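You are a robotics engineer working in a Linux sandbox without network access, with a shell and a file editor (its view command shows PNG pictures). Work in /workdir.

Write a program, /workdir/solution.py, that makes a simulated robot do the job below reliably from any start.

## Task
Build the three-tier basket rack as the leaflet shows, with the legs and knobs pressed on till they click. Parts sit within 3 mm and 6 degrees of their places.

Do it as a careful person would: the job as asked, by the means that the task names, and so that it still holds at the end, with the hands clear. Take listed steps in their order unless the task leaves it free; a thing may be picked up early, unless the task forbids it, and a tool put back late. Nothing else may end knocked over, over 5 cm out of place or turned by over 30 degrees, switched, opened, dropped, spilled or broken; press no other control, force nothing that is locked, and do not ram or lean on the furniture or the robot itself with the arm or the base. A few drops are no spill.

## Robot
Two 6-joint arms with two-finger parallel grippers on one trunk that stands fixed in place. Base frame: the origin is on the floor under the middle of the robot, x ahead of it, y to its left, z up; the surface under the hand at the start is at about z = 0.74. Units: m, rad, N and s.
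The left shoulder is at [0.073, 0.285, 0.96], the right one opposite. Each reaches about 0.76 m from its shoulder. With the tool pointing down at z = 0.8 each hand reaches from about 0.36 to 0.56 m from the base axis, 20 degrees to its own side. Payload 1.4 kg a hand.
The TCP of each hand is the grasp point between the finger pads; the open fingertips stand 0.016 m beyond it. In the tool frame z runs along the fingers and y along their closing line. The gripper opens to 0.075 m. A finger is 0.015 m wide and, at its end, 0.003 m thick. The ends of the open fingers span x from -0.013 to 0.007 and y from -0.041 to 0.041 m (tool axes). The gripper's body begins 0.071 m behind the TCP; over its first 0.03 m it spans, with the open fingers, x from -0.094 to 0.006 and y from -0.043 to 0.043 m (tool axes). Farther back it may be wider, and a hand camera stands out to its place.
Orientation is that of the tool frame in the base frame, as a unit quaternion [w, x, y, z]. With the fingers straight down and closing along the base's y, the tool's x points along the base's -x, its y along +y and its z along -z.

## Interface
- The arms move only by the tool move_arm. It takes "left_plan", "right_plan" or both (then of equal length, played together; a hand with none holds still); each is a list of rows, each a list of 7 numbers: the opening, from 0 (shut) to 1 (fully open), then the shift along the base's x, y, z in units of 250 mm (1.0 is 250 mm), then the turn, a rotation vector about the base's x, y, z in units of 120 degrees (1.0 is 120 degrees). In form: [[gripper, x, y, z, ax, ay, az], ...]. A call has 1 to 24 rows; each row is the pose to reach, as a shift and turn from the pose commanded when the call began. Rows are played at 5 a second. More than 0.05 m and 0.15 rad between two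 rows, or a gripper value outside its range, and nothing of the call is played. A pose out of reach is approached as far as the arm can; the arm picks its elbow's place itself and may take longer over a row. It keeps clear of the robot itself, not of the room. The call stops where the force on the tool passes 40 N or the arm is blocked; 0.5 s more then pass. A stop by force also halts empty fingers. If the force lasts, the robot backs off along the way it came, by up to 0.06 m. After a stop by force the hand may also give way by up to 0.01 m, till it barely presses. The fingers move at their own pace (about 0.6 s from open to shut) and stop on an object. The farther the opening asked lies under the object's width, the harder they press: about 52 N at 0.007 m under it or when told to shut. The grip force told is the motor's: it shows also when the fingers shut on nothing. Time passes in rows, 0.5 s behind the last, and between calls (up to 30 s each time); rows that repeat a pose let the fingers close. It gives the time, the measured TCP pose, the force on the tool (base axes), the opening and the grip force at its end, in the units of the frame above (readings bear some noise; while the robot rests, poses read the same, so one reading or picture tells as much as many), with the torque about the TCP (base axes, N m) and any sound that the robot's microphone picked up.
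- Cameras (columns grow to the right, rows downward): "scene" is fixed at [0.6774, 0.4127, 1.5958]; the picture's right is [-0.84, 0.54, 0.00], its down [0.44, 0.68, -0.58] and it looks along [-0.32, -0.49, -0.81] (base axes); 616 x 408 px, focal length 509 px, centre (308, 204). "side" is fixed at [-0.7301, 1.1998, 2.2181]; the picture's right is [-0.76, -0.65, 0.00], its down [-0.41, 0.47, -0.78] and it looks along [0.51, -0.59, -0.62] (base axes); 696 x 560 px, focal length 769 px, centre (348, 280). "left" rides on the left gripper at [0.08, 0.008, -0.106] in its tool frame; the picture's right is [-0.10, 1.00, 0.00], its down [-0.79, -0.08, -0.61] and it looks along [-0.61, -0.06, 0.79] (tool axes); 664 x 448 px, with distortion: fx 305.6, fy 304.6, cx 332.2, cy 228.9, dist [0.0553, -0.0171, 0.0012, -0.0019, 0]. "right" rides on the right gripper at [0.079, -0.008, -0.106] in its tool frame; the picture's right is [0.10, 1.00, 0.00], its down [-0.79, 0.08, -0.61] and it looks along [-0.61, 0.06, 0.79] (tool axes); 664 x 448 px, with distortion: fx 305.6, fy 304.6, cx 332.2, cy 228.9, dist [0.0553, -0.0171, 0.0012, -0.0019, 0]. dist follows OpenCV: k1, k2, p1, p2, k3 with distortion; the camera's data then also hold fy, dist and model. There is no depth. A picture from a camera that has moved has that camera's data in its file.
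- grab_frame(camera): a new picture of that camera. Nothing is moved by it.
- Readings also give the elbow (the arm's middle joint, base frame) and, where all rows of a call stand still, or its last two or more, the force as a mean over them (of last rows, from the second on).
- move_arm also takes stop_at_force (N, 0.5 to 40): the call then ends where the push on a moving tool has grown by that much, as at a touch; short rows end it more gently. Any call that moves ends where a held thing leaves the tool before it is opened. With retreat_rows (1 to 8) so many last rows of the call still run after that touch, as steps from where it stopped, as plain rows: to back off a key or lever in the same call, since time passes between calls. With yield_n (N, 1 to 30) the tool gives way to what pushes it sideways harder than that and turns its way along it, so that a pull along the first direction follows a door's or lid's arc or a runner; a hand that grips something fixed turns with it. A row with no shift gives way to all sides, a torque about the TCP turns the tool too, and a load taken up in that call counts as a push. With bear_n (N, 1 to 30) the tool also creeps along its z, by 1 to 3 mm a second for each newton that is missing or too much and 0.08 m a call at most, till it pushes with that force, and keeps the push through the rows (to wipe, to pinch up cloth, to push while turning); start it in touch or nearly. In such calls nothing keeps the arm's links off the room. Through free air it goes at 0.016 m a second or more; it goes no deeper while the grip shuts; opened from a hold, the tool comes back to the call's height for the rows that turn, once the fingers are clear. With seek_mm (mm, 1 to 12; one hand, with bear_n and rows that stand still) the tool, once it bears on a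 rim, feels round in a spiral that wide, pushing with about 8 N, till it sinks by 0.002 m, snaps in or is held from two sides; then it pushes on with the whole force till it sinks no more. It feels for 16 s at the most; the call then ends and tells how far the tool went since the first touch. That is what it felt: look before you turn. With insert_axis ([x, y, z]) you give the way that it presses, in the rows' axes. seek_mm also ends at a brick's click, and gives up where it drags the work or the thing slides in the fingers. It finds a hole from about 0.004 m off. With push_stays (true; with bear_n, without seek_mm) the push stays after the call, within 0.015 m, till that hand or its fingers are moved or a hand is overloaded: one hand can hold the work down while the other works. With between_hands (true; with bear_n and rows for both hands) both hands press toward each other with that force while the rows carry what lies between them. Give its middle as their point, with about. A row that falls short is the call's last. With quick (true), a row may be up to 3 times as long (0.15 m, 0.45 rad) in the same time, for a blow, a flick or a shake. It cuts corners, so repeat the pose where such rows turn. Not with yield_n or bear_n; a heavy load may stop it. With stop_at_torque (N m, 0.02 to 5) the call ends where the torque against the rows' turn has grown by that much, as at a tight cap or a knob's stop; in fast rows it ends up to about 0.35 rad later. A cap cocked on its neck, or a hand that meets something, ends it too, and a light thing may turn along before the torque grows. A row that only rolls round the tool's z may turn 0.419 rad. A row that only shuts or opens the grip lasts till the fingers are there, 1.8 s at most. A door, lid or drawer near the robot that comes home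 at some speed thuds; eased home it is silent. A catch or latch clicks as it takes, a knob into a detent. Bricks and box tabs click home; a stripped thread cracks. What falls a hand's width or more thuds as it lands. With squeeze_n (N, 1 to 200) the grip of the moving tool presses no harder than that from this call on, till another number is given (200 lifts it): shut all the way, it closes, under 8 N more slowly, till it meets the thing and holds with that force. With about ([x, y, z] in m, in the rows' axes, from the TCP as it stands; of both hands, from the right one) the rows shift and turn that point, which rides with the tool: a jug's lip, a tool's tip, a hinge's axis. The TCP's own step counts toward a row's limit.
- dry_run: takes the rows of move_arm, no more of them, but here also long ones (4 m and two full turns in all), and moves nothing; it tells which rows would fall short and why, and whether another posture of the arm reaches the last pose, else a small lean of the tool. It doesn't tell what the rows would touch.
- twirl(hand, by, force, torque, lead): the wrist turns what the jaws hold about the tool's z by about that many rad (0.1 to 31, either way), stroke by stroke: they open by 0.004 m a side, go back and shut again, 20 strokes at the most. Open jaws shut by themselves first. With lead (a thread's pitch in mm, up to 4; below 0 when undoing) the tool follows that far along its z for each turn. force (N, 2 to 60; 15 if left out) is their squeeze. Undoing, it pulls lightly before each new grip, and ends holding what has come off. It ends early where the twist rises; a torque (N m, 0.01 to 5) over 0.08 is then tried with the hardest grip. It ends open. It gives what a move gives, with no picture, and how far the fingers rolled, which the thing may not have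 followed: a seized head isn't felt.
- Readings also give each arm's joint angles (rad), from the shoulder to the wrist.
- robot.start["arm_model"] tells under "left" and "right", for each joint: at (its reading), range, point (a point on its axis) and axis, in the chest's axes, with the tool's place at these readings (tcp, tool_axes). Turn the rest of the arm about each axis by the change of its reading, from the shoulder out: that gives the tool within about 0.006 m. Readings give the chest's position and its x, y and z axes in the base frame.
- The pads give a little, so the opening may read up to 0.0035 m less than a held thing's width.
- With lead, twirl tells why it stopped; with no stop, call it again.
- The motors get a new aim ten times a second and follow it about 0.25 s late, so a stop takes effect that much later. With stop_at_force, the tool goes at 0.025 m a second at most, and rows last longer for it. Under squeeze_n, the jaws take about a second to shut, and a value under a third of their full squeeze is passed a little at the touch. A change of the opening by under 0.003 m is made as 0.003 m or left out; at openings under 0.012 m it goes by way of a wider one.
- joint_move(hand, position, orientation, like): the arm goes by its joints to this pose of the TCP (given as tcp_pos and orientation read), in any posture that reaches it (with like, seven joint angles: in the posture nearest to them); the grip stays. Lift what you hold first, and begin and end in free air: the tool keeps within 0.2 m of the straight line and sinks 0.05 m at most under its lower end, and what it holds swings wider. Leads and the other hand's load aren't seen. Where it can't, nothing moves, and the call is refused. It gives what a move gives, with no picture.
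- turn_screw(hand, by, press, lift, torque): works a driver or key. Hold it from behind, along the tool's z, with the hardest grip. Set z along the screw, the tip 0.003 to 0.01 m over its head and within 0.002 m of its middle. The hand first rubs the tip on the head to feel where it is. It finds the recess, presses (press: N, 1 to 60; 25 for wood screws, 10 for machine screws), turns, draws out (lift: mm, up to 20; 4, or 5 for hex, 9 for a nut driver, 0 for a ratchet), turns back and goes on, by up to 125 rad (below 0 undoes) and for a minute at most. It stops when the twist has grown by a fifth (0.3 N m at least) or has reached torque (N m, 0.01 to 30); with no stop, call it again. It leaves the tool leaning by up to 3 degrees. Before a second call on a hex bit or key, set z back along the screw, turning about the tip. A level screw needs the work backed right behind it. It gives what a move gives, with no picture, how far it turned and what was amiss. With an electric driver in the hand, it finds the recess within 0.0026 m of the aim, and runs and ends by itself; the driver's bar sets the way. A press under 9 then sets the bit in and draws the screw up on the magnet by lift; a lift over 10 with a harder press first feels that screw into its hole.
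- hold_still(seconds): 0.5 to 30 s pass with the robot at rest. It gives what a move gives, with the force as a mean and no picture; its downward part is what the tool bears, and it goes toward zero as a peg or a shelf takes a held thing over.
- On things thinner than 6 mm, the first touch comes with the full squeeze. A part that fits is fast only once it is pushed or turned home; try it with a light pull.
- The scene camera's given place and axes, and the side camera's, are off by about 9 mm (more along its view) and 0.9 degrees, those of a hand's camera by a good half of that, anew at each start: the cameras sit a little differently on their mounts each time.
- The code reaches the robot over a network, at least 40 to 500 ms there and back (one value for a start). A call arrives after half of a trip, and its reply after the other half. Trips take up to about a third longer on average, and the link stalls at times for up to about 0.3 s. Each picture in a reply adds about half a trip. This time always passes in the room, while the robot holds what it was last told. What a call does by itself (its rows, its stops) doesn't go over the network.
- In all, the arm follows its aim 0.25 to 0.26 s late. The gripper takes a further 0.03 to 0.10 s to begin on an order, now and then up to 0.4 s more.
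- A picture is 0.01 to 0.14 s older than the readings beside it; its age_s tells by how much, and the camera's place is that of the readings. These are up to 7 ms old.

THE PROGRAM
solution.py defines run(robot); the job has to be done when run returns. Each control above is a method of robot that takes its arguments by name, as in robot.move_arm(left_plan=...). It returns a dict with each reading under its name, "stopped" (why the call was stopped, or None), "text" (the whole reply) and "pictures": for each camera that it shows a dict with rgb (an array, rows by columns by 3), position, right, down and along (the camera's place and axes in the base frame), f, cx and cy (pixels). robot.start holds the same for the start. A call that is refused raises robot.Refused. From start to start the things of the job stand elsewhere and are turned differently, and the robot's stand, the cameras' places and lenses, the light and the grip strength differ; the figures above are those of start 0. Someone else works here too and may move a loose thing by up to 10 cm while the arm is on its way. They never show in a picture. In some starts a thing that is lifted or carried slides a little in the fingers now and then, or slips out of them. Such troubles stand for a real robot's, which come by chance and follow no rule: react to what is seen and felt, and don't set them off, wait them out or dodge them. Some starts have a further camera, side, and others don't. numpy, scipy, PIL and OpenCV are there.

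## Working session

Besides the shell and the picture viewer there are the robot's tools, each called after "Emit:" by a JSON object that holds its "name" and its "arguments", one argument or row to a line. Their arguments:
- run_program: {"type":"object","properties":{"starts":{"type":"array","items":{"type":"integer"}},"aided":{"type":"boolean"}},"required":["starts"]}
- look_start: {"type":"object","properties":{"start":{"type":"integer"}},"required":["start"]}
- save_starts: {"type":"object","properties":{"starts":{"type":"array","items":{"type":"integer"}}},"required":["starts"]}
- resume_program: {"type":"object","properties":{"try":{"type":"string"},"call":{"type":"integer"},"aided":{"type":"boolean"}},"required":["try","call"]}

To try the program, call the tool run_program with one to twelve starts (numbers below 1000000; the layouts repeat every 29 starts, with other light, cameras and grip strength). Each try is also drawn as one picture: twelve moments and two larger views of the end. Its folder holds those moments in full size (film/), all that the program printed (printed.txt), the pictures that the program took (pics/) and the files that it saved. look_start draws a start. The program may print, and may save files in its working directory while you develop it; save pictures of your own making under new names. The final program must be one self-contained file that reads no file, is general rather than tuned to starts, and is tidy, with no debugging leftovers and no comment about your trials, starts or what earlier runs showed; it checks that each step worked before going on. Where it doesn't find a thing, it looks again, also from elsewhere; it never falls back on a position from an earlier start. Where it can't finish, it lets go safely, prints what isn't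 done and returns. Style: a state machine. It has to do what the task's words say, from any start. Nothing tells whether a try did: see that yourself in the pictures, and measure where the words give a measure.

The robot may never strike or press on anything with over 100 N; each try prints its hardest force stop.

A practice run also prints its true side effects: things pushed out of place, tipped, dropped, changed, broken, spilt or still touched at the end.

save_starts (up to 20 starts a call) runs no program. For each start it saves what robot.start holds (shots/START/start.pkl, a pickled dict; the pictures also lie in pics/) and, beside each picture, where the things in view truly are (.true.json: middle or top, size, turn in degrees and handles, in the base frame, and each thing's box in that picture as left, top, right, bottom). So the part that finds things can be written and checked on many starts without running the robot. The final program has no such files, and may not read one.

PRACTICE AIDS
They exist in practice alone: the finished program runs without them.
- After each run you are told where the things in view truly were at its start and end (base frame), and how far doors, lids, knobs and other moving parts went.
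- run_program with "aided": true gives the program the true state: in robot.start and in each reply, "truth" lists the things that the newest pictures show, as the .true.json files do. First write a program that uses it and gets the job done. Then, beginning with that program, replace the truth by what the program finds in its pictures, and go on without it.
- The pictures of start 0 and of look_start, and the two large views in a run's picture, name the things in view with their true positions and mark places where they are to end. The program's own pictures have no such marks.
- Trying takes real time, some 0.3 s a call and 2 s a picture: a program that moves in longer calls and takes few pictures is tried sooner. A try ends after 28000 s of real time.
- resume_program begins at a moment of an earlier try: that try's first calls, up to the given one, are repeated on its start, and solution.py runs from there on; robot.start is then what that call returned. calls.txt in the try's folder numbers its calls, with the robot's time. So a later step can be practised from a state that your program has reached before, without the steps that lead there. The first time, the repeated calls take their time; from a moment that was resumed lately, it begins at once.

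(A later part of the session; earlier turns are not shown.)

```bash
cd /workdir && ls && ls src && wc -l src/*.py && cat src/x_survey.py && ls runs | tail -30
```

```text
armdata.pkl
armdata2.pkl
build.py
cal5.py
d1.py
d2.py
d3.py
d4.py
d5.py
dimfit.py
dv.py
ed.py
lg.sh
mont.py
mounts.pkl
old
pics
plan29.py
runs
shots
snap.sh
snaps
solution.py
src
start0
tmp
a_geom.py
b_shape.py
c_parts.py
d_vision.py
e_arm.py
f_kinds.py
g_find.py
h_world.py
i_plan.py
j_rig.py
k_scout.py
l_hands.py
m_job.py
x_survey.py
z_dev.py
   114 src/a_geom.py
   147 src/b_shape.py
   139 src/c_parts.py
   303 src/d_vision.py
   209 src/e_arm.py
   110 src/f_kinds.py
   184 src/g_find.py
   117 src/h_world.py
   224 src/i_plan.py
   188 src/j_rig.py
   230 src/k_scout.py
   311 src/l_hands.py
   364 src/m_job.py
     5 src/x_survey.py
   126 src/z_dev.py
  2771 total

def _stop(self):
    raise SystemExit
Job.take = _stop
Foreman.plan = _stop
011_start0
011_start17
011_start20
011_start24
012_start0
013_start0
014_start0
014_start11
014_start17
014_start3
015_start17
016_start17
017_start0
018_start0
019_start0
019_start11
019_start12
019_start17
019_start3
019_start5
019_start8
019_start9
020_start1
020_start10
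020_start13
020_start14
020_start2
020_start4
020_start6
020_start7
```

```bash
cd /workdir && cat src/m_job.py
```

```text
# ---------------------------------------------------------------- choosing what to do

def footprint_gap(place, points):
    """How far, seen from above, the nearest of the points lies outside a basket at this pose."""
    outside = np.abs(apply(inv(place), points)[:, :2]) - BASKET.shape.high[:2]
    return np.linalg.norm(np.maximum(outside, 0), axis=1).min()


def floor_points(kind):
    """Points that fill a kind of part as seen from above."""
    xs, ys = (np.linspace(low, high, int((high - low) / 0.02) + 2) for low, high in zip(kind.shape.low[:2], kind.shape.high[:2]))
    return np.vstack([kind.skin, [(x, y, kind.shape.middle[2]) for x in xs for y in ys]])


class Foreman:
    """Chooses the site, the next part and the way to move it."""

    def __init__(self, world, planner, scout):
        self.world, self.planner, self.scout = world, planner, scout
        self.steps = leaflet()
        self.site = self.steps[0][0]
        self.failures = []
        self.area = None

    def open_seats(self):
        return [seat for step in self.steps for seat in step if not seat.part]

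    def next_seat(self):
        """The open seat of the first open step that is farthest from the robot."""
        step = next((step for step in self.steps if any(not seat.part for seat in step)), [])
        return max((seat for seat in step if not seat.part), key=lambda seat: seat.world()[0, 3], default=None)

    def supply(self, seat):
        return [part for part in self.scout.of(seat.kind, seat.colour) if not part.built and part.trust() >= SURE]

    def loose_parts(self):
        return [part for part in self.world.parts if not part.built and part.kind is not HOLDER and part.colour != "green"]

    def choose_site(self):
        """Where both arms can reach all of the rack, with little in the way."""
        green = self.supply(self.site)[0]
        others = [(part, apply(part.world(), floor_points(part.kind))) for part in self.world.parts if part is not green]

        def cost(place):
            x, y = place[:2, 3]
            total = ((x - 0.435) / 0.04) ** 4 + ((y + 0.02) / 0.07) ** 4 + (wrap(yaw_of(place) - 90 * DEG, math.pi) / (14 * DEG)) ** 2
            for part, points in others:
                room = footprint_gap(place, points)
                if part.kind is HOLDER:
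                    total += max(0.1 - room, 0) * 40 + 100 * (room < 0.03)
                else:
                    total += (6 if part.kind is BASKET else 1) * (room < 0.015) + 0.4 * (room < 0.035)
            points = apply(place, floor_points(BASKET))
            return total + 30 * (~self.world.bare(points)).mean() + 2000 * max(self.world.near + 0.018 - points[:, 0].min(), 0)

        options = [flat_pose(x, y, TABLE, yaw * DEG) for x in np.arange(0.39, 0.505, 0.01) for y in np.arange(-0.12, 0.08, 0.015)
                   for yaw in (80, 90, 100)]
        self.site.place = min(options, key=cost)
        if self.area is None:
            kit = np.vstack([points for _, points in others] + [apply(place, BASKET.skin) for place in (green.place, self.site.place)])
            self.area = ConvexHull(kit[:, :2]).equations

    def takes(self, part, place=None):
        place = part.world() if place is None else place
        stances = [stance for arm in self.world.arms
                   for stance in self.planner.stances(arm, part.kind.grasps, place @ part.kind.spins, lift_of(part), [part])]
        return self.ranked(stances, part)

    def ranked(self, stances, at):
        """The stances at a part or seat, the best first; those like one that has failed are disliked."""
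        for stance in stances:
            stance.at = at
            stance.cost += sum(math.exp(-(size_of(gap(stance.tool, failed.tool)) / 0.03) ** 2)
                               for failed in self.failures if failed.arm is stance.arm)
        return sorted(stances, key=lambda stance: stance.cost)

    def puts(self, seat, skip, takes=None):
        """The stances at a seat; with takes, only those with their grasps."""
        stances = []
        for arm in self.world.arms:
            grasps = seat.kind.grasps + ([arm.grasp] if arm.held else [])
            if takes is not None:
                grasps = list(dict.fromkeys(take.grasp for take in takes if take.arm is arm))
            if grasps:
                stances += self.planner.stances(arm, grasps, seat.world() @ seat.kind.spins, seat.rise, skip, bool(seat.parent),
                                                PRESSES[1] * seat.clicks)
        return self.ranked(stances, seat)

    def foresee(self, part):
        """Have the planner see the rack as it will be when the last such part is needed; returns that step's seats."""
        seats = self.open_seats()
        last = max(k for k, seat in enumerate(seats) if (seat.kind, seat.colour) == (part.kind, part.colour))
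        self.world.ghosts = [seat.ghost for seat in seats[:last]]
        return next(step for step in self.steps if seats[last] in step)

    def in_the_way(self):
        """The parts that lie on the site, or that no hand could get at once the rack stands."""
        found, everything = [], self.world.parts
        for part in self.loose_parts():
            if footprint_gap(self.site.world(), apply(part.world(), floor_points(part.kind))) < 0.012:
                found.append(part)
                continue
            self.foresee(part)
            self.world.parts = [other for other in everything if other.kind is HOLDER]
            takes = self.takes(part)
            self.world.ghosts = []
            if (not takes or takes[0].cost > 2.5) and any(take.cost < (takes[0].cost - 0.5 if takes else 9) for take in self.takes(part)):
                found.append(part)
            self.world.parts = everything
        return found

    def bring(self, seat, takes):
        """The best plan that takes a part to a seat."""
        skip = list({take.at for take in takes if take.at is take.arm.held} | set(self.supply(seat) if seat is self.site else []))
        return self.planner.connect(seat.kind, takes, self.puts(seat, skip), skip)

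    def spots(self, part, rest, arms):
        """Free places for a part on the bench, among the kit, with their costs; the best first."""
        count = 700
        places = poses(RANDOM.uniform([0.26, -0.5, TABLE], [0.62, 0.45, TABLE], (count, 3)),
                       turns(RANDOM.uniform(0, 2 * math.pi, count), 2)) @ rest
        points = floor_points(part.kind) @ np.swapaxes(places[:, :3, :3], 1, 2) + places[:, None, :3, 3]
        points[..., 2] = TABLE + 0.012
        ok = self.world.bare(points).all(1) & (points[..., 0].min(1) > self.world.near + 0.025)
        others = np.vstack([apply(other.world(), floor_points(other.kind))[:, :2]
                            for other in self.world.standing() if other is not part])
        spots = []
        for place, own in zip(places[ok], points[ok]):
            room = min(cdist(own[:, :2], others).min() - 0.008, self.world.foreign(own).min() - 0.01)
            off_site = footprint_gap(self.site.world(), own)
            outside = (own[:, :2] @ self.area[:, :2].T + self.area[:, 2]).max()
            reach = min(np.linalg.norm((place[:3, 3] - arm.foot)[:2]) for arm in arms)
            if room > 0.008 and off_site > 0.03:
                spots.append((0.02 / min(room, 0.04) + 0.05 / min(off_site, 0.1) + 2 * off_site + 25 * max(outside, 0)
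                              + ((reach - 0.36) / 0.2) ** 2 + 10 * (~self.world.clean(own)).mean() ** 0.5, place))
        return sorted(spots, key=lambda spot: spot[0])

    def set_aside(self, part, takes):
        """A plan that lays a part on a free spot from which it can later be taken to its seat."""
        kind, best, least = part.kind, None, np.inf
        later = [put for seat in self.foresee(part) for put in self.puts(seat, [part, seat.ghost] + self.supply(self.site))]
        ghosts, self.world.ghosts = self.world.ghosts, []
        rest = kind.rests[0]
        for count, (cost, place) in enumerate(self.spots(part, rest, {take.arm for take in takes})):
            if count > 40 or cost + (4.0 if count < 12 else 6.0) > least:
                break
            plan = self.planner.connect(kind, takes, self.puts(Seat(kind, part.colour, place), [part], takes), [part], False)
            if plan and cost + plan.cost < least:
                self.world.ghosts = ghosts
                again = self.takes(part, place)
                self.world.ghosts = []
                then = self.planner.connect(kind, again, later, [part], False)
                cost += plan.cost + (then.cost if then else again[0].cost + 5 if again else np.inf)
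                if cost < least:
                    best, least = plan, cost
        log("aside", kind.name, least)
        return best

    def put_down(self, holding):
        """A plan that leaves a held part on the bench anyhow."""
        part, kind = holding.at, holding.at.kind
        for rest in kind.rests[:1 if kind is BASKET else None] + [kind.resting(holding.place[:3, :3])]:
            for _, place in self.spots(part, rest, [holding.arm])[:100]:
                puts = self.puts(Seat(kind, part.colour, place), [part], [holding])
                if puts:
                    return Plan(holding, puts[0])
        return None

    def clear_away(self, parts):
        """A plan that sets one of these parts aside, the easiest first."""
        options = [(part, takes) for part, takes in ((part, self.takes(part)) for part in parts) if takes]
        plans = (self.set_aside(*option) for option in sorted(options, key=lambda option: option[1][0].cost))
        return next(filter(None, plans), None)

    def neighbours(self, parts):
        """The loose parts near these, each in a list of its own, the nearest first."""
        skin = np.vstack([apply(part.world(), part.kind.skin) for part in parts])
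        gaps = {other: cdist(skin, apply(other.world(), other.kind.skin)).min() for other in self.loose_parts() if other not in parts}
        return [[other] for other in sorted(gaps, key=gaps.get) if gaps[other] < 0.06]

    def plan(self):
        """The next move of a part, or None."""
        seat = self.next_seat()
        supply = self.supply(seat)
        plan = self.clear_away(self.in_the_way()) if seat is self.site else None
        if not plan:
            takes = sorted((take for part in supply for take in self.takes(part)), key=lambda take: take.cost)
            plan = takes and self.bring(seat, takes)
        detours = [supply] * (seat.kind is not DIVIDER) + self.neighbours(supply)
        return plan or next(filter(None, map(self.clear_away, detours)), None)

    def replan(self, holding, persist):
        """What to do with a part that is in the hand: go on to its seat, or lay it down to take it anew."""
        seat, part = self.next_seat(), holding.at
        wanted = part in self.supply(seat) and not (seat is self.site and self.in_the_way())
        plan = self.bring(seat, [holding]) if wanted else None
        if plan and (part.kind is DIVIDER or persist and part.kind.firm(holding.grasp)):
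            return plan
        return self.set_aside(part, [holding]) or self.put_down(holding) or plan


# ---------------------------------------------------------------- the state machine

PATIENCE = 12


class Job:
    """Each state is a method that returns the next state."""

    def __init__(self, robot):
        self.rig = Rig(robot)
        self.world = World(self.rig.arms)
        planner = Planner(self.world)
        self.mover = Mover(self.rig, planner)
        self.scout = Scout(self.rig, self.world, self.mover)
        self.hands = Hands(self.rig, self.world, planner, self.mover, self.scout)
        self.foreman = Foreman(self.world, planner, self.scout)
        self.plan = self.stance = self.trouble = None
        self.looks = self.troubles = self.detours = 0

    def run(self, state):
        while state:
            checkpoint(self, state)
            try:
                state = state()
            except Trouble as trouble:
                print(trouble)
                self.trouble, self.troubles = trouble, self.troubles + 1
                state = self.recover if self.troubles < PATIENCE else self.give_up

    def holder(self):
        return next((arm for arm in self.rig.arms if arm.held), None)

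    def survey(self):
        self.scout.survey()
        self.looks = 12
        return self.decide

    def search(self):
        log("missing", [(k.name, c) for k, c in self.scout.missing()])
        self.looks -= 1
        self.scout.search()
        return self.decide

    def decide(self):
        seat, self.stance, self.trouble = self.foreman.next_seat(), None, None
        if self.holder():
            self.plan = self.foreman.replan(self.hands.holding(self.holder()), self.troubles % 3 > 0)
            if not self.plan:
                return self.give_up
            describe(self.plan)
            return self.hand_over if self.plan.give else self.put
        if not seat:
            return self.finish
        if self.looks > 0 and self.scout.missing():
            return self.search
        if not self.foreman.supply(seat):
            self.looks = 5
            raise Trouble(f"no {seat.colour} {seat.kind.name} can be found")
        if seat is self.foreman.site and (self.troubles or not self.detours):
            self.foreman.choose_site()
            log("site", self.foreman.site.place[:2, 3], yaw_of(self.foreman.site.place) / DEG)
        self.plan = self.foreman.plan() if self.detours < 2 * PATIENCE else None
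        if not self.plan:
            self.scout.doubt(self.foreman.supply(seat)[0])
            self.looks = 4
            raise Trouble(f"there is no way to bring a {seat.colour} {seat.kind.name} to its place")
        describe(self.plan)
        return self.take

    def take(self):
        self.stance = self.plan.take
        self.hands.take(self.stance)
        return self.hand_over if self.plan.give else self.put

    def hand_over(self):
        self.stance = None
        self.hands.hand_over(self.plan.give, self.plan.receive)
        return self.put

    def put(self):
        self.stance = self.plan.put
        arm, part, seat = self.stance.arm, self.plan.take.at, self.stance.at
        if seat.parent:
            self.hands.mate(self.stance)
            if seat.clicks:
                self.built(seat, part)
            self.hands.let_go(arm)
            return self.check
        self.hands.lay(self.stance)
        self.detours += 1
        if seat is self.foreman.site:
            seat.place = BASKET.level(part.place, seat.place)
            self.built(seat, part)
        return self.decide

    def check(self):
        """A part that clicked is home; any other must be seen on its seat."""
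        arm, part, seat = self.plan.put.arm, self.plan.take.at, self.plan.put.at
        for attempt in range(3 * (not seat.part)):
            if attempt or isinstance(self.trouble, Lost):
                arm.trim = np.eye(4)
                self.scout.face(arm, seat.ghost)
            seated = self.hands.check(arm, part, seat)
            if seated:
                self.built(seat, part)
            if seated is not None:
                break
        if not seat.part:
            if seated is None:
                self.scout.forget(part)
            raise Trouble(f"the {seat.kind.name} isn't on its seat")
        return self.decide

    def built(self, seat, part):
        seat.part, part.built, part.parent, part.place = part, True, seat, np.eye(4)
        self.troubles = self.detours = 0
        self.foreman.failures.clear()

    def recover(self):
        trouble, self.looks = self.trouble, max(self.looks, 8)
        if not self.world.parts:
            return self.survey
        if isinstance(trouble, Slipped):
            self.scout.forget(trouble.part)
            self.mover.glide(trouble.arm, raised(trouble.arm.node.place, 0.03))
        elif isinstance(trouble, Lost):
            arm = self.plan.put.arm
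            self.mover.glide(arm, raised(arm.node.place, 0.03))
            self.mover.park(arm)
            self.scout.refind(self.plan.put.at.parent)
            return self.decide if arm.held else self.check
        if self.stance and not isinstance(trouble, Slipped):
            self.foreman.failures.append(self.stance)
        return self.decide

    def give_up(self):
        """Lay down what is held, if there is a place for it."""
        plan = self.holder() and self.foreman.put_down(self.hands.holding(self.holder()))
        try:
            if plan:
                self.hands.lay(plan.put)
        except Trouble as trouble:
            print(trouble)
        return self.finish

    def finish(self):
        for arm in self.rig.arms:
            try:
                if arm.held:
                    self.world.remove(arm.held)
                    self.hands.let_go(arm)
                self.mover.park(arm)
            except Trouble as trouble:
                print(trouble)
        undone = [f"{seat.colour} {seat.kind.name}" for seat in self.foreman.open_seats()]
        print("Not done: " + ", ".join(undone) if undone else "The rack is built.")


def run(robot):
    job = Job(robot)
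    job.run(job.survey)
```

Emit:
{"name": "run_program", "arguments": {
  "starts": [15,16,18,19,20,21,22]
}}

```text
start 15: the program ran to its end; ended at 125 s after 48 calls; force stops 0; side effects: none; picture: runs/021_start15/film.png
truly, at the start (base frame, m): rack basket middle [0.528, -0.235, 0.767], turned 130.0 degrees; basket divider middle [0.334, -0.452, 0.771], turned -94.0 degrees; rack basket middle [0.649, 0.125, 0.767], turned 11.0 degrees; basket divider middle [0.37, -0.454, 0.771], turned -94.0 degrees; rack basket middle [0.644, -0.552, 0.767], turned -107.0 degrees; basket divider middle [0.405, -0.457, 0.771], turned -94.0 degrees; cutlery cup middle [0.374, -0.044, 0.762], turned 118.0 degrees; cutlery cup middle [0.357, -0.187, 0.762], turned -78.0 degrees; rack leg middle [0.409, 0.2, 0.75], turned -24.0 degrees; rack leg middle [0.387, 0.044, 0.75], turned 8.0 degrees; rack leg middle [0.533, -0.059, 0.75], turned -52.0 degrees; rack leg middle [0.469, -0.002, 0.75], turned 175.0 degrees; rack leg middle [0.473, 0.1, 0.75], turned 52.0 degrees; rack leg middle [0.301, 0.04, 0.75], turned -96.0 degrees; rack leg middle [0.501, 0.256, 0.75], turned -174.0 degrees; rack leg middle [0.6, -0.007, 0.75], turned -15.0 degrees
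truly, at the end (base frame, m): rack basket middle [0.528, -0.235, 0.767], turned 130.0 degrees; basket divider middle [0.334, -0.452, 0.771], turned -94.0 degrees; rack basket middle [0.649, 0.125, 0.767], turned 11.0 degrees; basket divider middle [0.37, -0.454, 0.771], turned -94.0 degrees; rack basket middle [0.644, -0.552, 0.767], turned -107.0 degrees; basket divider middle [0.405, -0.457, 0.771], turned -94.0 degrees; cutlery cup middle [0.374, -0.044, 0.762], turned 118.0 degrees; cutlery cup middle [0.357, -0.187, 0.762], turned -78.0 degrees; rack leg middle [0.409, 0.2, 0.75], turned -24.0 degrees; rack leg middle [0.387, 0.044, 0.75], turned 8.0 degrees; rack leg middle [0.533, -0.059, 0.75], turned -52.0 degrees; rack leg middle [0.469, -0.002, 0.75], turned 175.0 degrees; rack leg middle [0.473, 0.1, 0.75], turned 52.0 degrees; rack leg middle [0.301, 0.04, 0.75], turned -96.0 degrees; rack leg middle [0.501, 0.256, 0.75], turned -174.0 degrees; rack leg middle [0.6, -0.007, 0.75], turned -15.0 degrees
calls 48 sim 124.8 cpu 15 real 157

start 16: the program ran to its end; ended at 139 s after 55 calls; force stops 0; side effects: none; picture: runs/021_start16/film.png
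truly, at the start (base frame, m): rack basket middle [0.506, -0.058, 0.767], turned -173.0 degrees; basket divider middle [0.38, -0.446, 0.771], turned -116.0 degrees; rack basket middle [0.679, 0.209, 0.767], turned 76.0 degrees; basket divider middle [0.413, -0.462, 0.771], turned -116.0 degrees; rack basket middle [0.598, -0.449, 0.767], turned -93.0 degrees; basket divider middle [0.445, -0.477, 0.771], turned -116.0 degrees; cutlery cup middle [0.436, -0.235, 0.762], turned 136.0 degrees; cutlery cup middle [0.675, -0.01, 0.762], turned -131.0 degrees; rack leg middle [0.332, -0.007, 0.75], turned -11.0 degrees; rack leg middle [0.355, 0.106, 0.75], turned -113.0 degrees; rack leg middle [0.462, 0.168, 0.75], turned -2.0 degrees; rack leg middle [0.469, 0.302, 0.75], turned -164.0 degrees; rack leg middle [0.488, 0.064, 0.75], turned 63.0 degrees; rack leg middle [0.378, 0.245, 0.75], turned 112.0 degrees; rack leg middle [0.351, 0.398, 0.75], turned 97.0 degrees; rack leg middle [0.566, 0.055, 0.75], turned -7.0 degrees
truly, at the end (base frame, m): rack basket middle [0.506, -0.058, 0.767], turned -173.0 degrees; basket divider middle [0.38, -0.446, 0.771], turned -116.0 degrees; rack basket middle [0.679, 0.209, 0.767], turned 76.0 degrees; basket divider middle [0.413, -0.462, 0.771], turned -116.0 degrees; rack basket middle [0.598, -0.449, 0.767], turned -93.0 degrees; basket divider middle [0.445, -0.477, 0.771], turned -116.0 degrees; cutlery cup middle [0.436, -0.235, 0.762], turned 136.0 degrees; cutlery cup middle [0.675, -0.01, 0.762], turned -131.0 degrees; rack leg middle [0.332, -0.007, 0.75], turned -11.0 degrees; rack leg middle [0.355, 0.106, 0.75], turned -113.0 degrees; rack leg middle [0.462, 0.168, 0.75], turned -2.0 degrees; rack leg middle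 [0.469, 0.302, 0.75], turned -164.0 degrees; rack leg middle [0.488, 0.064, 0.75], turned 63.0 degrees; rack leg middle [0.378, 0.245, 0.75], turned 112.0 degrees; rack leg middle [0.351, 0.398, 0.75], turned 97.0 degrees; rack leg middle [0.566, 0.055, 0.75], turned -7.0 degrees
calls 55 sim 138.2 cpu 18 real 173

start 18: the program ran to its end; ended at 142 s after 52 calls; force stops 0; side effects: none; picture: runs/021_start18/film.png
truly, at the start (base frame, m): rack basket middle [0.51, -0.1, 0.767], turned -90.0 degrees; basket divider middle [0.35, -0.392, 0.771], turned -104.0 degrees; rack basket middle [0.627, 0.252, 0.767], turned -64.0 degrees; basket divider middle [0.385, -0.401, 0.771], turned -104.0 degrees; rack basket middle [0.596, -0.426, 0.767], turned -103.0 degrees; basket divider middle [0.42, -0.409, 0.771], turned -104.0 degrees; cutlery cup middle [0.398, -0.008, 0.762], turned 81.0 degrees; cutlery cup middle [0.393, -0.205, 0.762], turned -88.0 degrees; rack leg middle [0.337, -0.033, 0.75], turned -97.0 degrees; rack leg middle [0.368, 0.266, 0.75], turned -30.0 degrees; rack leg middle [0.451, 0.096, 0.75], turned 175.0 degrees; rack leg middle [0.554, 0.04, 0.75], turned 7.0 degrees; rack leg middle [0.373, 0.17, 0.75], turned -138.0 degrees; rack leg middle [0.677, 0.043, 0.75], turned 173.0 degrees; rack leg middle [0.657, -0.101, 0.75], turned -17.0 degrees; rack leg middle [0.677, -0.029, 0.75], turned -23.0 degrees
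truly, at the end (base frame, m): rack basket middle [0.51, -0.1, 0.767], turned -90.0 degrees; basket divider middle [0.35, -0.392, 0.771], turned -104.0 degrees; rack basket middle [0.627, 0.252, 0.767], turned -64.0 degrees; basket divider middle [0.385, -0.401, 0.771], turned -104.0 degrees; rack basket middle [0.596, -0.426, 0.767], turned -103.0 degrees; basket divider middle [0.42, -0.409, 0.771], turned -104.0 degrees; cutlery cup middle [0.398, -0.008, 0.762], turned 81.0 degrees; cutlery cup middle [0.393, -0.205, 0.762], turned -88.0 degrees; rack leg middle [0.337, -0.033, 0.75], turned -97.0 degrees; rack leg middle [0.368, 0.266, 0.75], turned -30.0 degrees; rack leg middle [0.451, 0.096, 0.75], turned 175.0 degrees; rack leg middle [0.554, 0.04, 0.75], turned 7.0 degrees; rack leg middle [0.373, 0.17, 0.75], turned -138.0 degrees; rack leg middle [0.677, 0.043, 0.75], turned 173.0 degrees; rack leg middle [0.657, -0.101, 0.75], turned -17.0 degrees; rack leg middle [0.677, -0.029, 0.75], turned -23.0 degrees
calls 52 sim 141.6 cpu 18 real 174

start 19: the program ran to its end; ended at 71 s after 32 calls; force stops 0; side effects: none; picture: runs/021_start19/film.png
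truly, at the start (base frame, m): rack basket middle [0.423, 0.06, 0.767], turned 92.0 degrees; basket divider middle [0.358, -0.289, 0.771], turned -95.0 degrees; rack basket middle [0.601, 0.344, 0.767], turned 2.0 degrees; basket divider middle [0.394, -0.292, 0.771], turned -95.0 degrees; rack basket middle [0.598, -0.237, 0.767], turned 99.0 degrees; basket divider middle [0.43, -0.295, 0.771], turned -95.0 degrees; cutlery cup middle [0.276, -0.1, 0.762], turned -136.0 degrees; cutlery cup middle [0.583, -0.049, 0.762], turned -158.0 degrees; rack leg middle [0.438, 0.192, 0.75], turned 34.0 degrees; rack leg middle [0.583, 0.174, 0.75], turned 70.0 degrees; rack leg middle [0.365, 0.425, 0.75], turned -4.0 degrees; rack leg middle [0.349, -0.088, 0.75], turned 143.0 degrees; rack leg middle [0.388, 0.362, 0.75], turned 1.0 degrees; rack leg middle [0.487, 0.207, 0.75], turned 170.0 degrees; rack leg middle [0.603, 0.012, 0.75], turned 6.0 degrees; rack leg middle [0.545, 0.077, 0.75], turned -112.0 degrees
truly, at the end (base frame, m): rack basket middle [0.423, 0.06, 0.767], turned 92.0 degrees; basket divider middle [0.358, -0.289, 0.771], turned -95.0 degrees; rack basket middle [0.601, 0.344, 0.767], turned 2.0 degrees; basket divider middle [0.394, -0.292, 0.771], turned -95.0 degrees; rack basket middle [0.598, -0.237, 0.767], turned 99.0 degrees; basket divider middle [0.43, -0.295, 0.771], turned -95.0 degrees; cutlery cup middle [0.276, -0.1, 0.762], turned -136.0 degrees; cutlery cup middle [0.583, -0.049, 0.762], turned -158.0 degrees; rack leg middle [0.438, 0.192, 0.75], turned 34.0 degrees; rack leg middle [0.583, 0.174, 0.75], turned 70.0 degrees; rack leg middle [0.365, 0.425, 0.75], turned -4.0 degrees; rack leg middle [0.349, -0.088, 0.75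], turned 143.0 degrees; rack leg middle [0.388, 0.362, 0.75], turned 1.0 degrees; rack leg middle [0.487, 0.207, 0.75], turned 170.0 degrees; rack leg middle [0.603, 0.012, 0.75], turned 6.0 degrees; rack leg middle [0.545, 0.077, 0.75], turned -112.0 degrees
calls 32 sim 70.1 cpu 10 real 88

start 20: the program ran to its end; ended at 112 s after 51 calls; force stops 0; side effects: none; picture: runs/021_start20/film.png
truly, at the start (base frame, m): rack basket middle [0.51, 0.0, 0.767], turned -90.0 degrees; basket divider middle [0.391, -0.25, 0.771], turned -113.0 degrees; rack basket middle [0.601, 0.239, 0.767], turned -74.0 degrees; basket divider middle [0.424, -0.264, 0.771], turned -113.0 degrees; rack basket middle [0.634, -0.287, 0.767], turned 92.0 degrees; basket divider middle [0.457, -0.278, 0.771], turned -113.0 degrees; cutlery cup middle [0.367, -0.001, 0.762], turned 15.0 degrees; cutlery cup middle [0.393, 0.153, 0.762], turned 32.0 degrees; rack leg middle [0.328, 0.304, 0.75], turned 164.0 degrees; rack leg middle [0.382, 0.495, 0.75], turned -125.0 degrees; rack leg middle [0.477, 0.437, 0.75], turned -61.0 degrees; rack leg middle [0.354, 0.241, 0.75], turned -19.0 degrees; rack leg middle [0.462, 0.175, 0.75], turned 82.0 degrees; rack leg middle [0.683, 0.06, 0.75], turned 57.0 degrees; rack leg middle [0.652, -0.022, 0.75], turned -130.0 degrees; rack leg middle [0.373, 0.379, 0.75], turned -47.0 degrees
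truly, at the end (base frame, m): rack basket middle [0.51, 0.0, 0.767], turned -90.0 degrees; basket divider middle [0.391, -0.25, 0.771], turned -113.0 degrees; rack basket middle [0.601, 0.239, 0.767], turned -74.0 degrees; basket divider middle [0.424, -0.264, 0.771], turned -113.0 degrees; rack basket middle [0.634, -0.287, 0.767], turned 92.0 degrees; basket divider middle [0.457, -0.278, 0.771], turned -113.0 degrees; cutlery cup middle [0.367, -0.001, 0.762], turned 15.0 degrees; cutlery cup middle [0.393, 0.153, 0.762], turned 32.0 degrees; rack leg middle [0.328, 0.304, 0.75], turned 164.0 degrees; rack leg middle [0.382, 0.495, 0.75], turned -125.0 degrees; rack leg middle [0.477, 0.437, 0.75], turned -61.0 degrees; rack leg middle [0.354, 0.241, 0.75], turned -19.0 degrees; rack leg middle [0.462, 0.175, 0.75], turned 82.0 degrees; rack leg middle [0.683, 0.06, 0.75], turned 57.0 degrees; rack leg middle [0.652, -0.022, 0.75], turned -130.0 degrees; rack leg middle [0.373, 0.379, 0.75], turned -47.0 degrees
calls 51 sim 111.9 cpu 15 real 136

start 21: the program ran to its end; ended at 141 s after 57 calls; force stops 0; side effects: none; picture: runs/021_start21/film.png
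truly, at the start (base frame, m): rack basket middle [0.607, -0.016, 0.767], turned 11.0 degrees; basket divider middle [0.364, -0.41, 0.771], turned -90.0 degrees; rack basket middle [0.638, 0.261, 0.767], turned 64.0 degrees; basket divider middle [0.4, -0.41, 0.771], turned -90.0 degrees; rack basket middle [0.621, -0.387, 0.767], turned 21.0 degrees; basket divider middle [0.436, -0.41, 0.771], turned -90.0 degrees; cutlery cup middle [0.389, 0.25, 0.762], turned -74.0 degrees; cutlery cup middle [0.397, -0.064, 0.762], turned 1.0 degrees; rack leg middle [0.439, 0.387, 0.75], turned 94.0 degrees; rack leg middle [0.478, 0.217, 0.75], turned 34.0 degrees; rack leg middle [0.399, 0.173, 0.75], turned -19.0 degrees; rack leg middle [0.577, 0.112, 0.75], turned -178.0 degrees; rack leg middle [0.389, 0.114, 0.75], turned 159.0 degrees; rack leg middle [0.34, 0.371, 0.75], turned 33.0 degrees; rack leg middle [0.373, 0.033, 0.75], turned -58.0 degrees; rack leg middle [0.491, 0.297, 0.75], turned -36.0 degrees
truly, at the end (base frame, m): rack basket middle [0.607, -0.016, 0.767], turned 11.0 degrees; basket divider middle [0.364, -0.41, 0.771], turned -90.0 degrees; rack basket middle [0.638, 0.261, 0.767], turned 64.0 degrees; basket divider middle [0.4, -0.41, 0.771], turned -90.0 degrees; rack basket middle [0.621, -0.387, 0.767], turned 21.0 degrees; basket divider middle [0.436, -0.41, 0.771], turned -90.0 degrees; cutlery cup middle [0.389, 0.25, 0.762], turned -74.0 degrees; cutlery cup middle [0.397, -0.064, 0.762], turned 1.0 degrees; rack leg middle [0.439, 0.387, 0.75], turned 94.0 degrees; rack leg middle [0.478, 0.217, 0.75], turned 34.0 degrees; rack leg middle [0.399, 0.173, 0.75], turned -19.0 degrees; rack leg middle [0.577, 0.112, 0.75], turned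 -178.0 degrees; rack leg middle [0.389, 0.114, 0.75], turned 159.0 degrees; rack leg middle [0.34, 0.371, 0.75], turned 33.0 degrees; rack leg middle [0.373, 0.033, 0.75], turned -58.0 degrees; rack leg middle [0.491, 0.297, 0.75], turned -36.0 degrees
calls 57 sim 140.7 cpu 19 real 171

start 22: the program ran to its end; ended at 134 s after 57 calls; force stops 0; side effects: none; picture: runs/021_start22/film.png
truly, at the start (base frame, m): rack basket middle [0.588, -0.005, 0.767], turned -84.0 degrees; basket divider middle [0.373, -0.31, 0.771], turned -91.0 degrees; rack basket middle [0.587, 0.245, 0.767], turned 161.0 degrees; basket divider middle [0.409, -0.31, 0.771], turned -91.0 degrees; rack basket middle [0.618, -0.384, 0.767], turned 140.0 degrees; basket divider middle [0.445, -0.311, 0.771], turned -91.0 degrees; cutlery cup middle [0.385, 0.052, 0.762], turned -86.0 degrees; cutlery cup middle [0.454, -0.118, 0.762], turned 33.0 degrees; rack leg middle [0.4, 0.294, 0.75], turned -4.0 degrees; rack leg middle [0.364, 0.157, 0.75], turned 178.0 degrees; rack leg middle [0.508, 0.423, 0.75], turned 51.0 degrees; rack leg middle [0.409, 0.222, 0.75], turned -72.0 degrees; rack leg middle [0.427, 0.513, 0.75], turned 70.0 degrees; rack leg middle [0.325, 0.29, 0.75], turned 39.0 degrees; rack leg middle [0.351, 0.442, 0.75], turned 150.0 degrees; rack leg middle [0.386, 0.363, 0.75], turned 1.0 degrees
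truly, at the end (base frame, m): rack basket middle [0.588, -0.005, 0.767], turned -84.0 degrees; basket divider middle [0.373, -0.31, 0.771], turned -91.0 degrees; rack basket middle [0.587, 0.245, 0.767], turned 161.0 degrees; basket divider middle [0.409, -0.31, 0.771], turned -91.0 degrees; rack basket middle [0.618, -0.384, 0.767], turned 140.0 degrees; basket divider middle [0.445, -0.311, 0.771], turned -91.0 degrees; cutlery cup middle [0.385, 0.052, 0.762], turned -86.0 degrees; cutlery cup middle [0.454, -0.118, 0.762], turned 33.0 degrees; rack leg middle [0.4, 0.294, 0.75], turned -4.0 degrees; rack leg middle [0.364, 0.157, 0.75], turned 178.0 degrees; rack leg middle [0.508, 0.423, 0.75], turned 51.0 degrees; rack leg middle [0.409, 0.222, 0.75], turned -72.0 degrees; rack leg middle [0.427, 0.513, 0.75], turned 70.0 degrees; rack leg middle [0.325, 0.29, 0.75], turned 39.0 degrees; rack leg middle [0.351, 0.442, 0.75], turned 150.0 degrees; rack leg middle [0.386, 0.363, 0.75], turned 1.0 degrees
calls 57 sim 134.0 cpu 18 real 170
```

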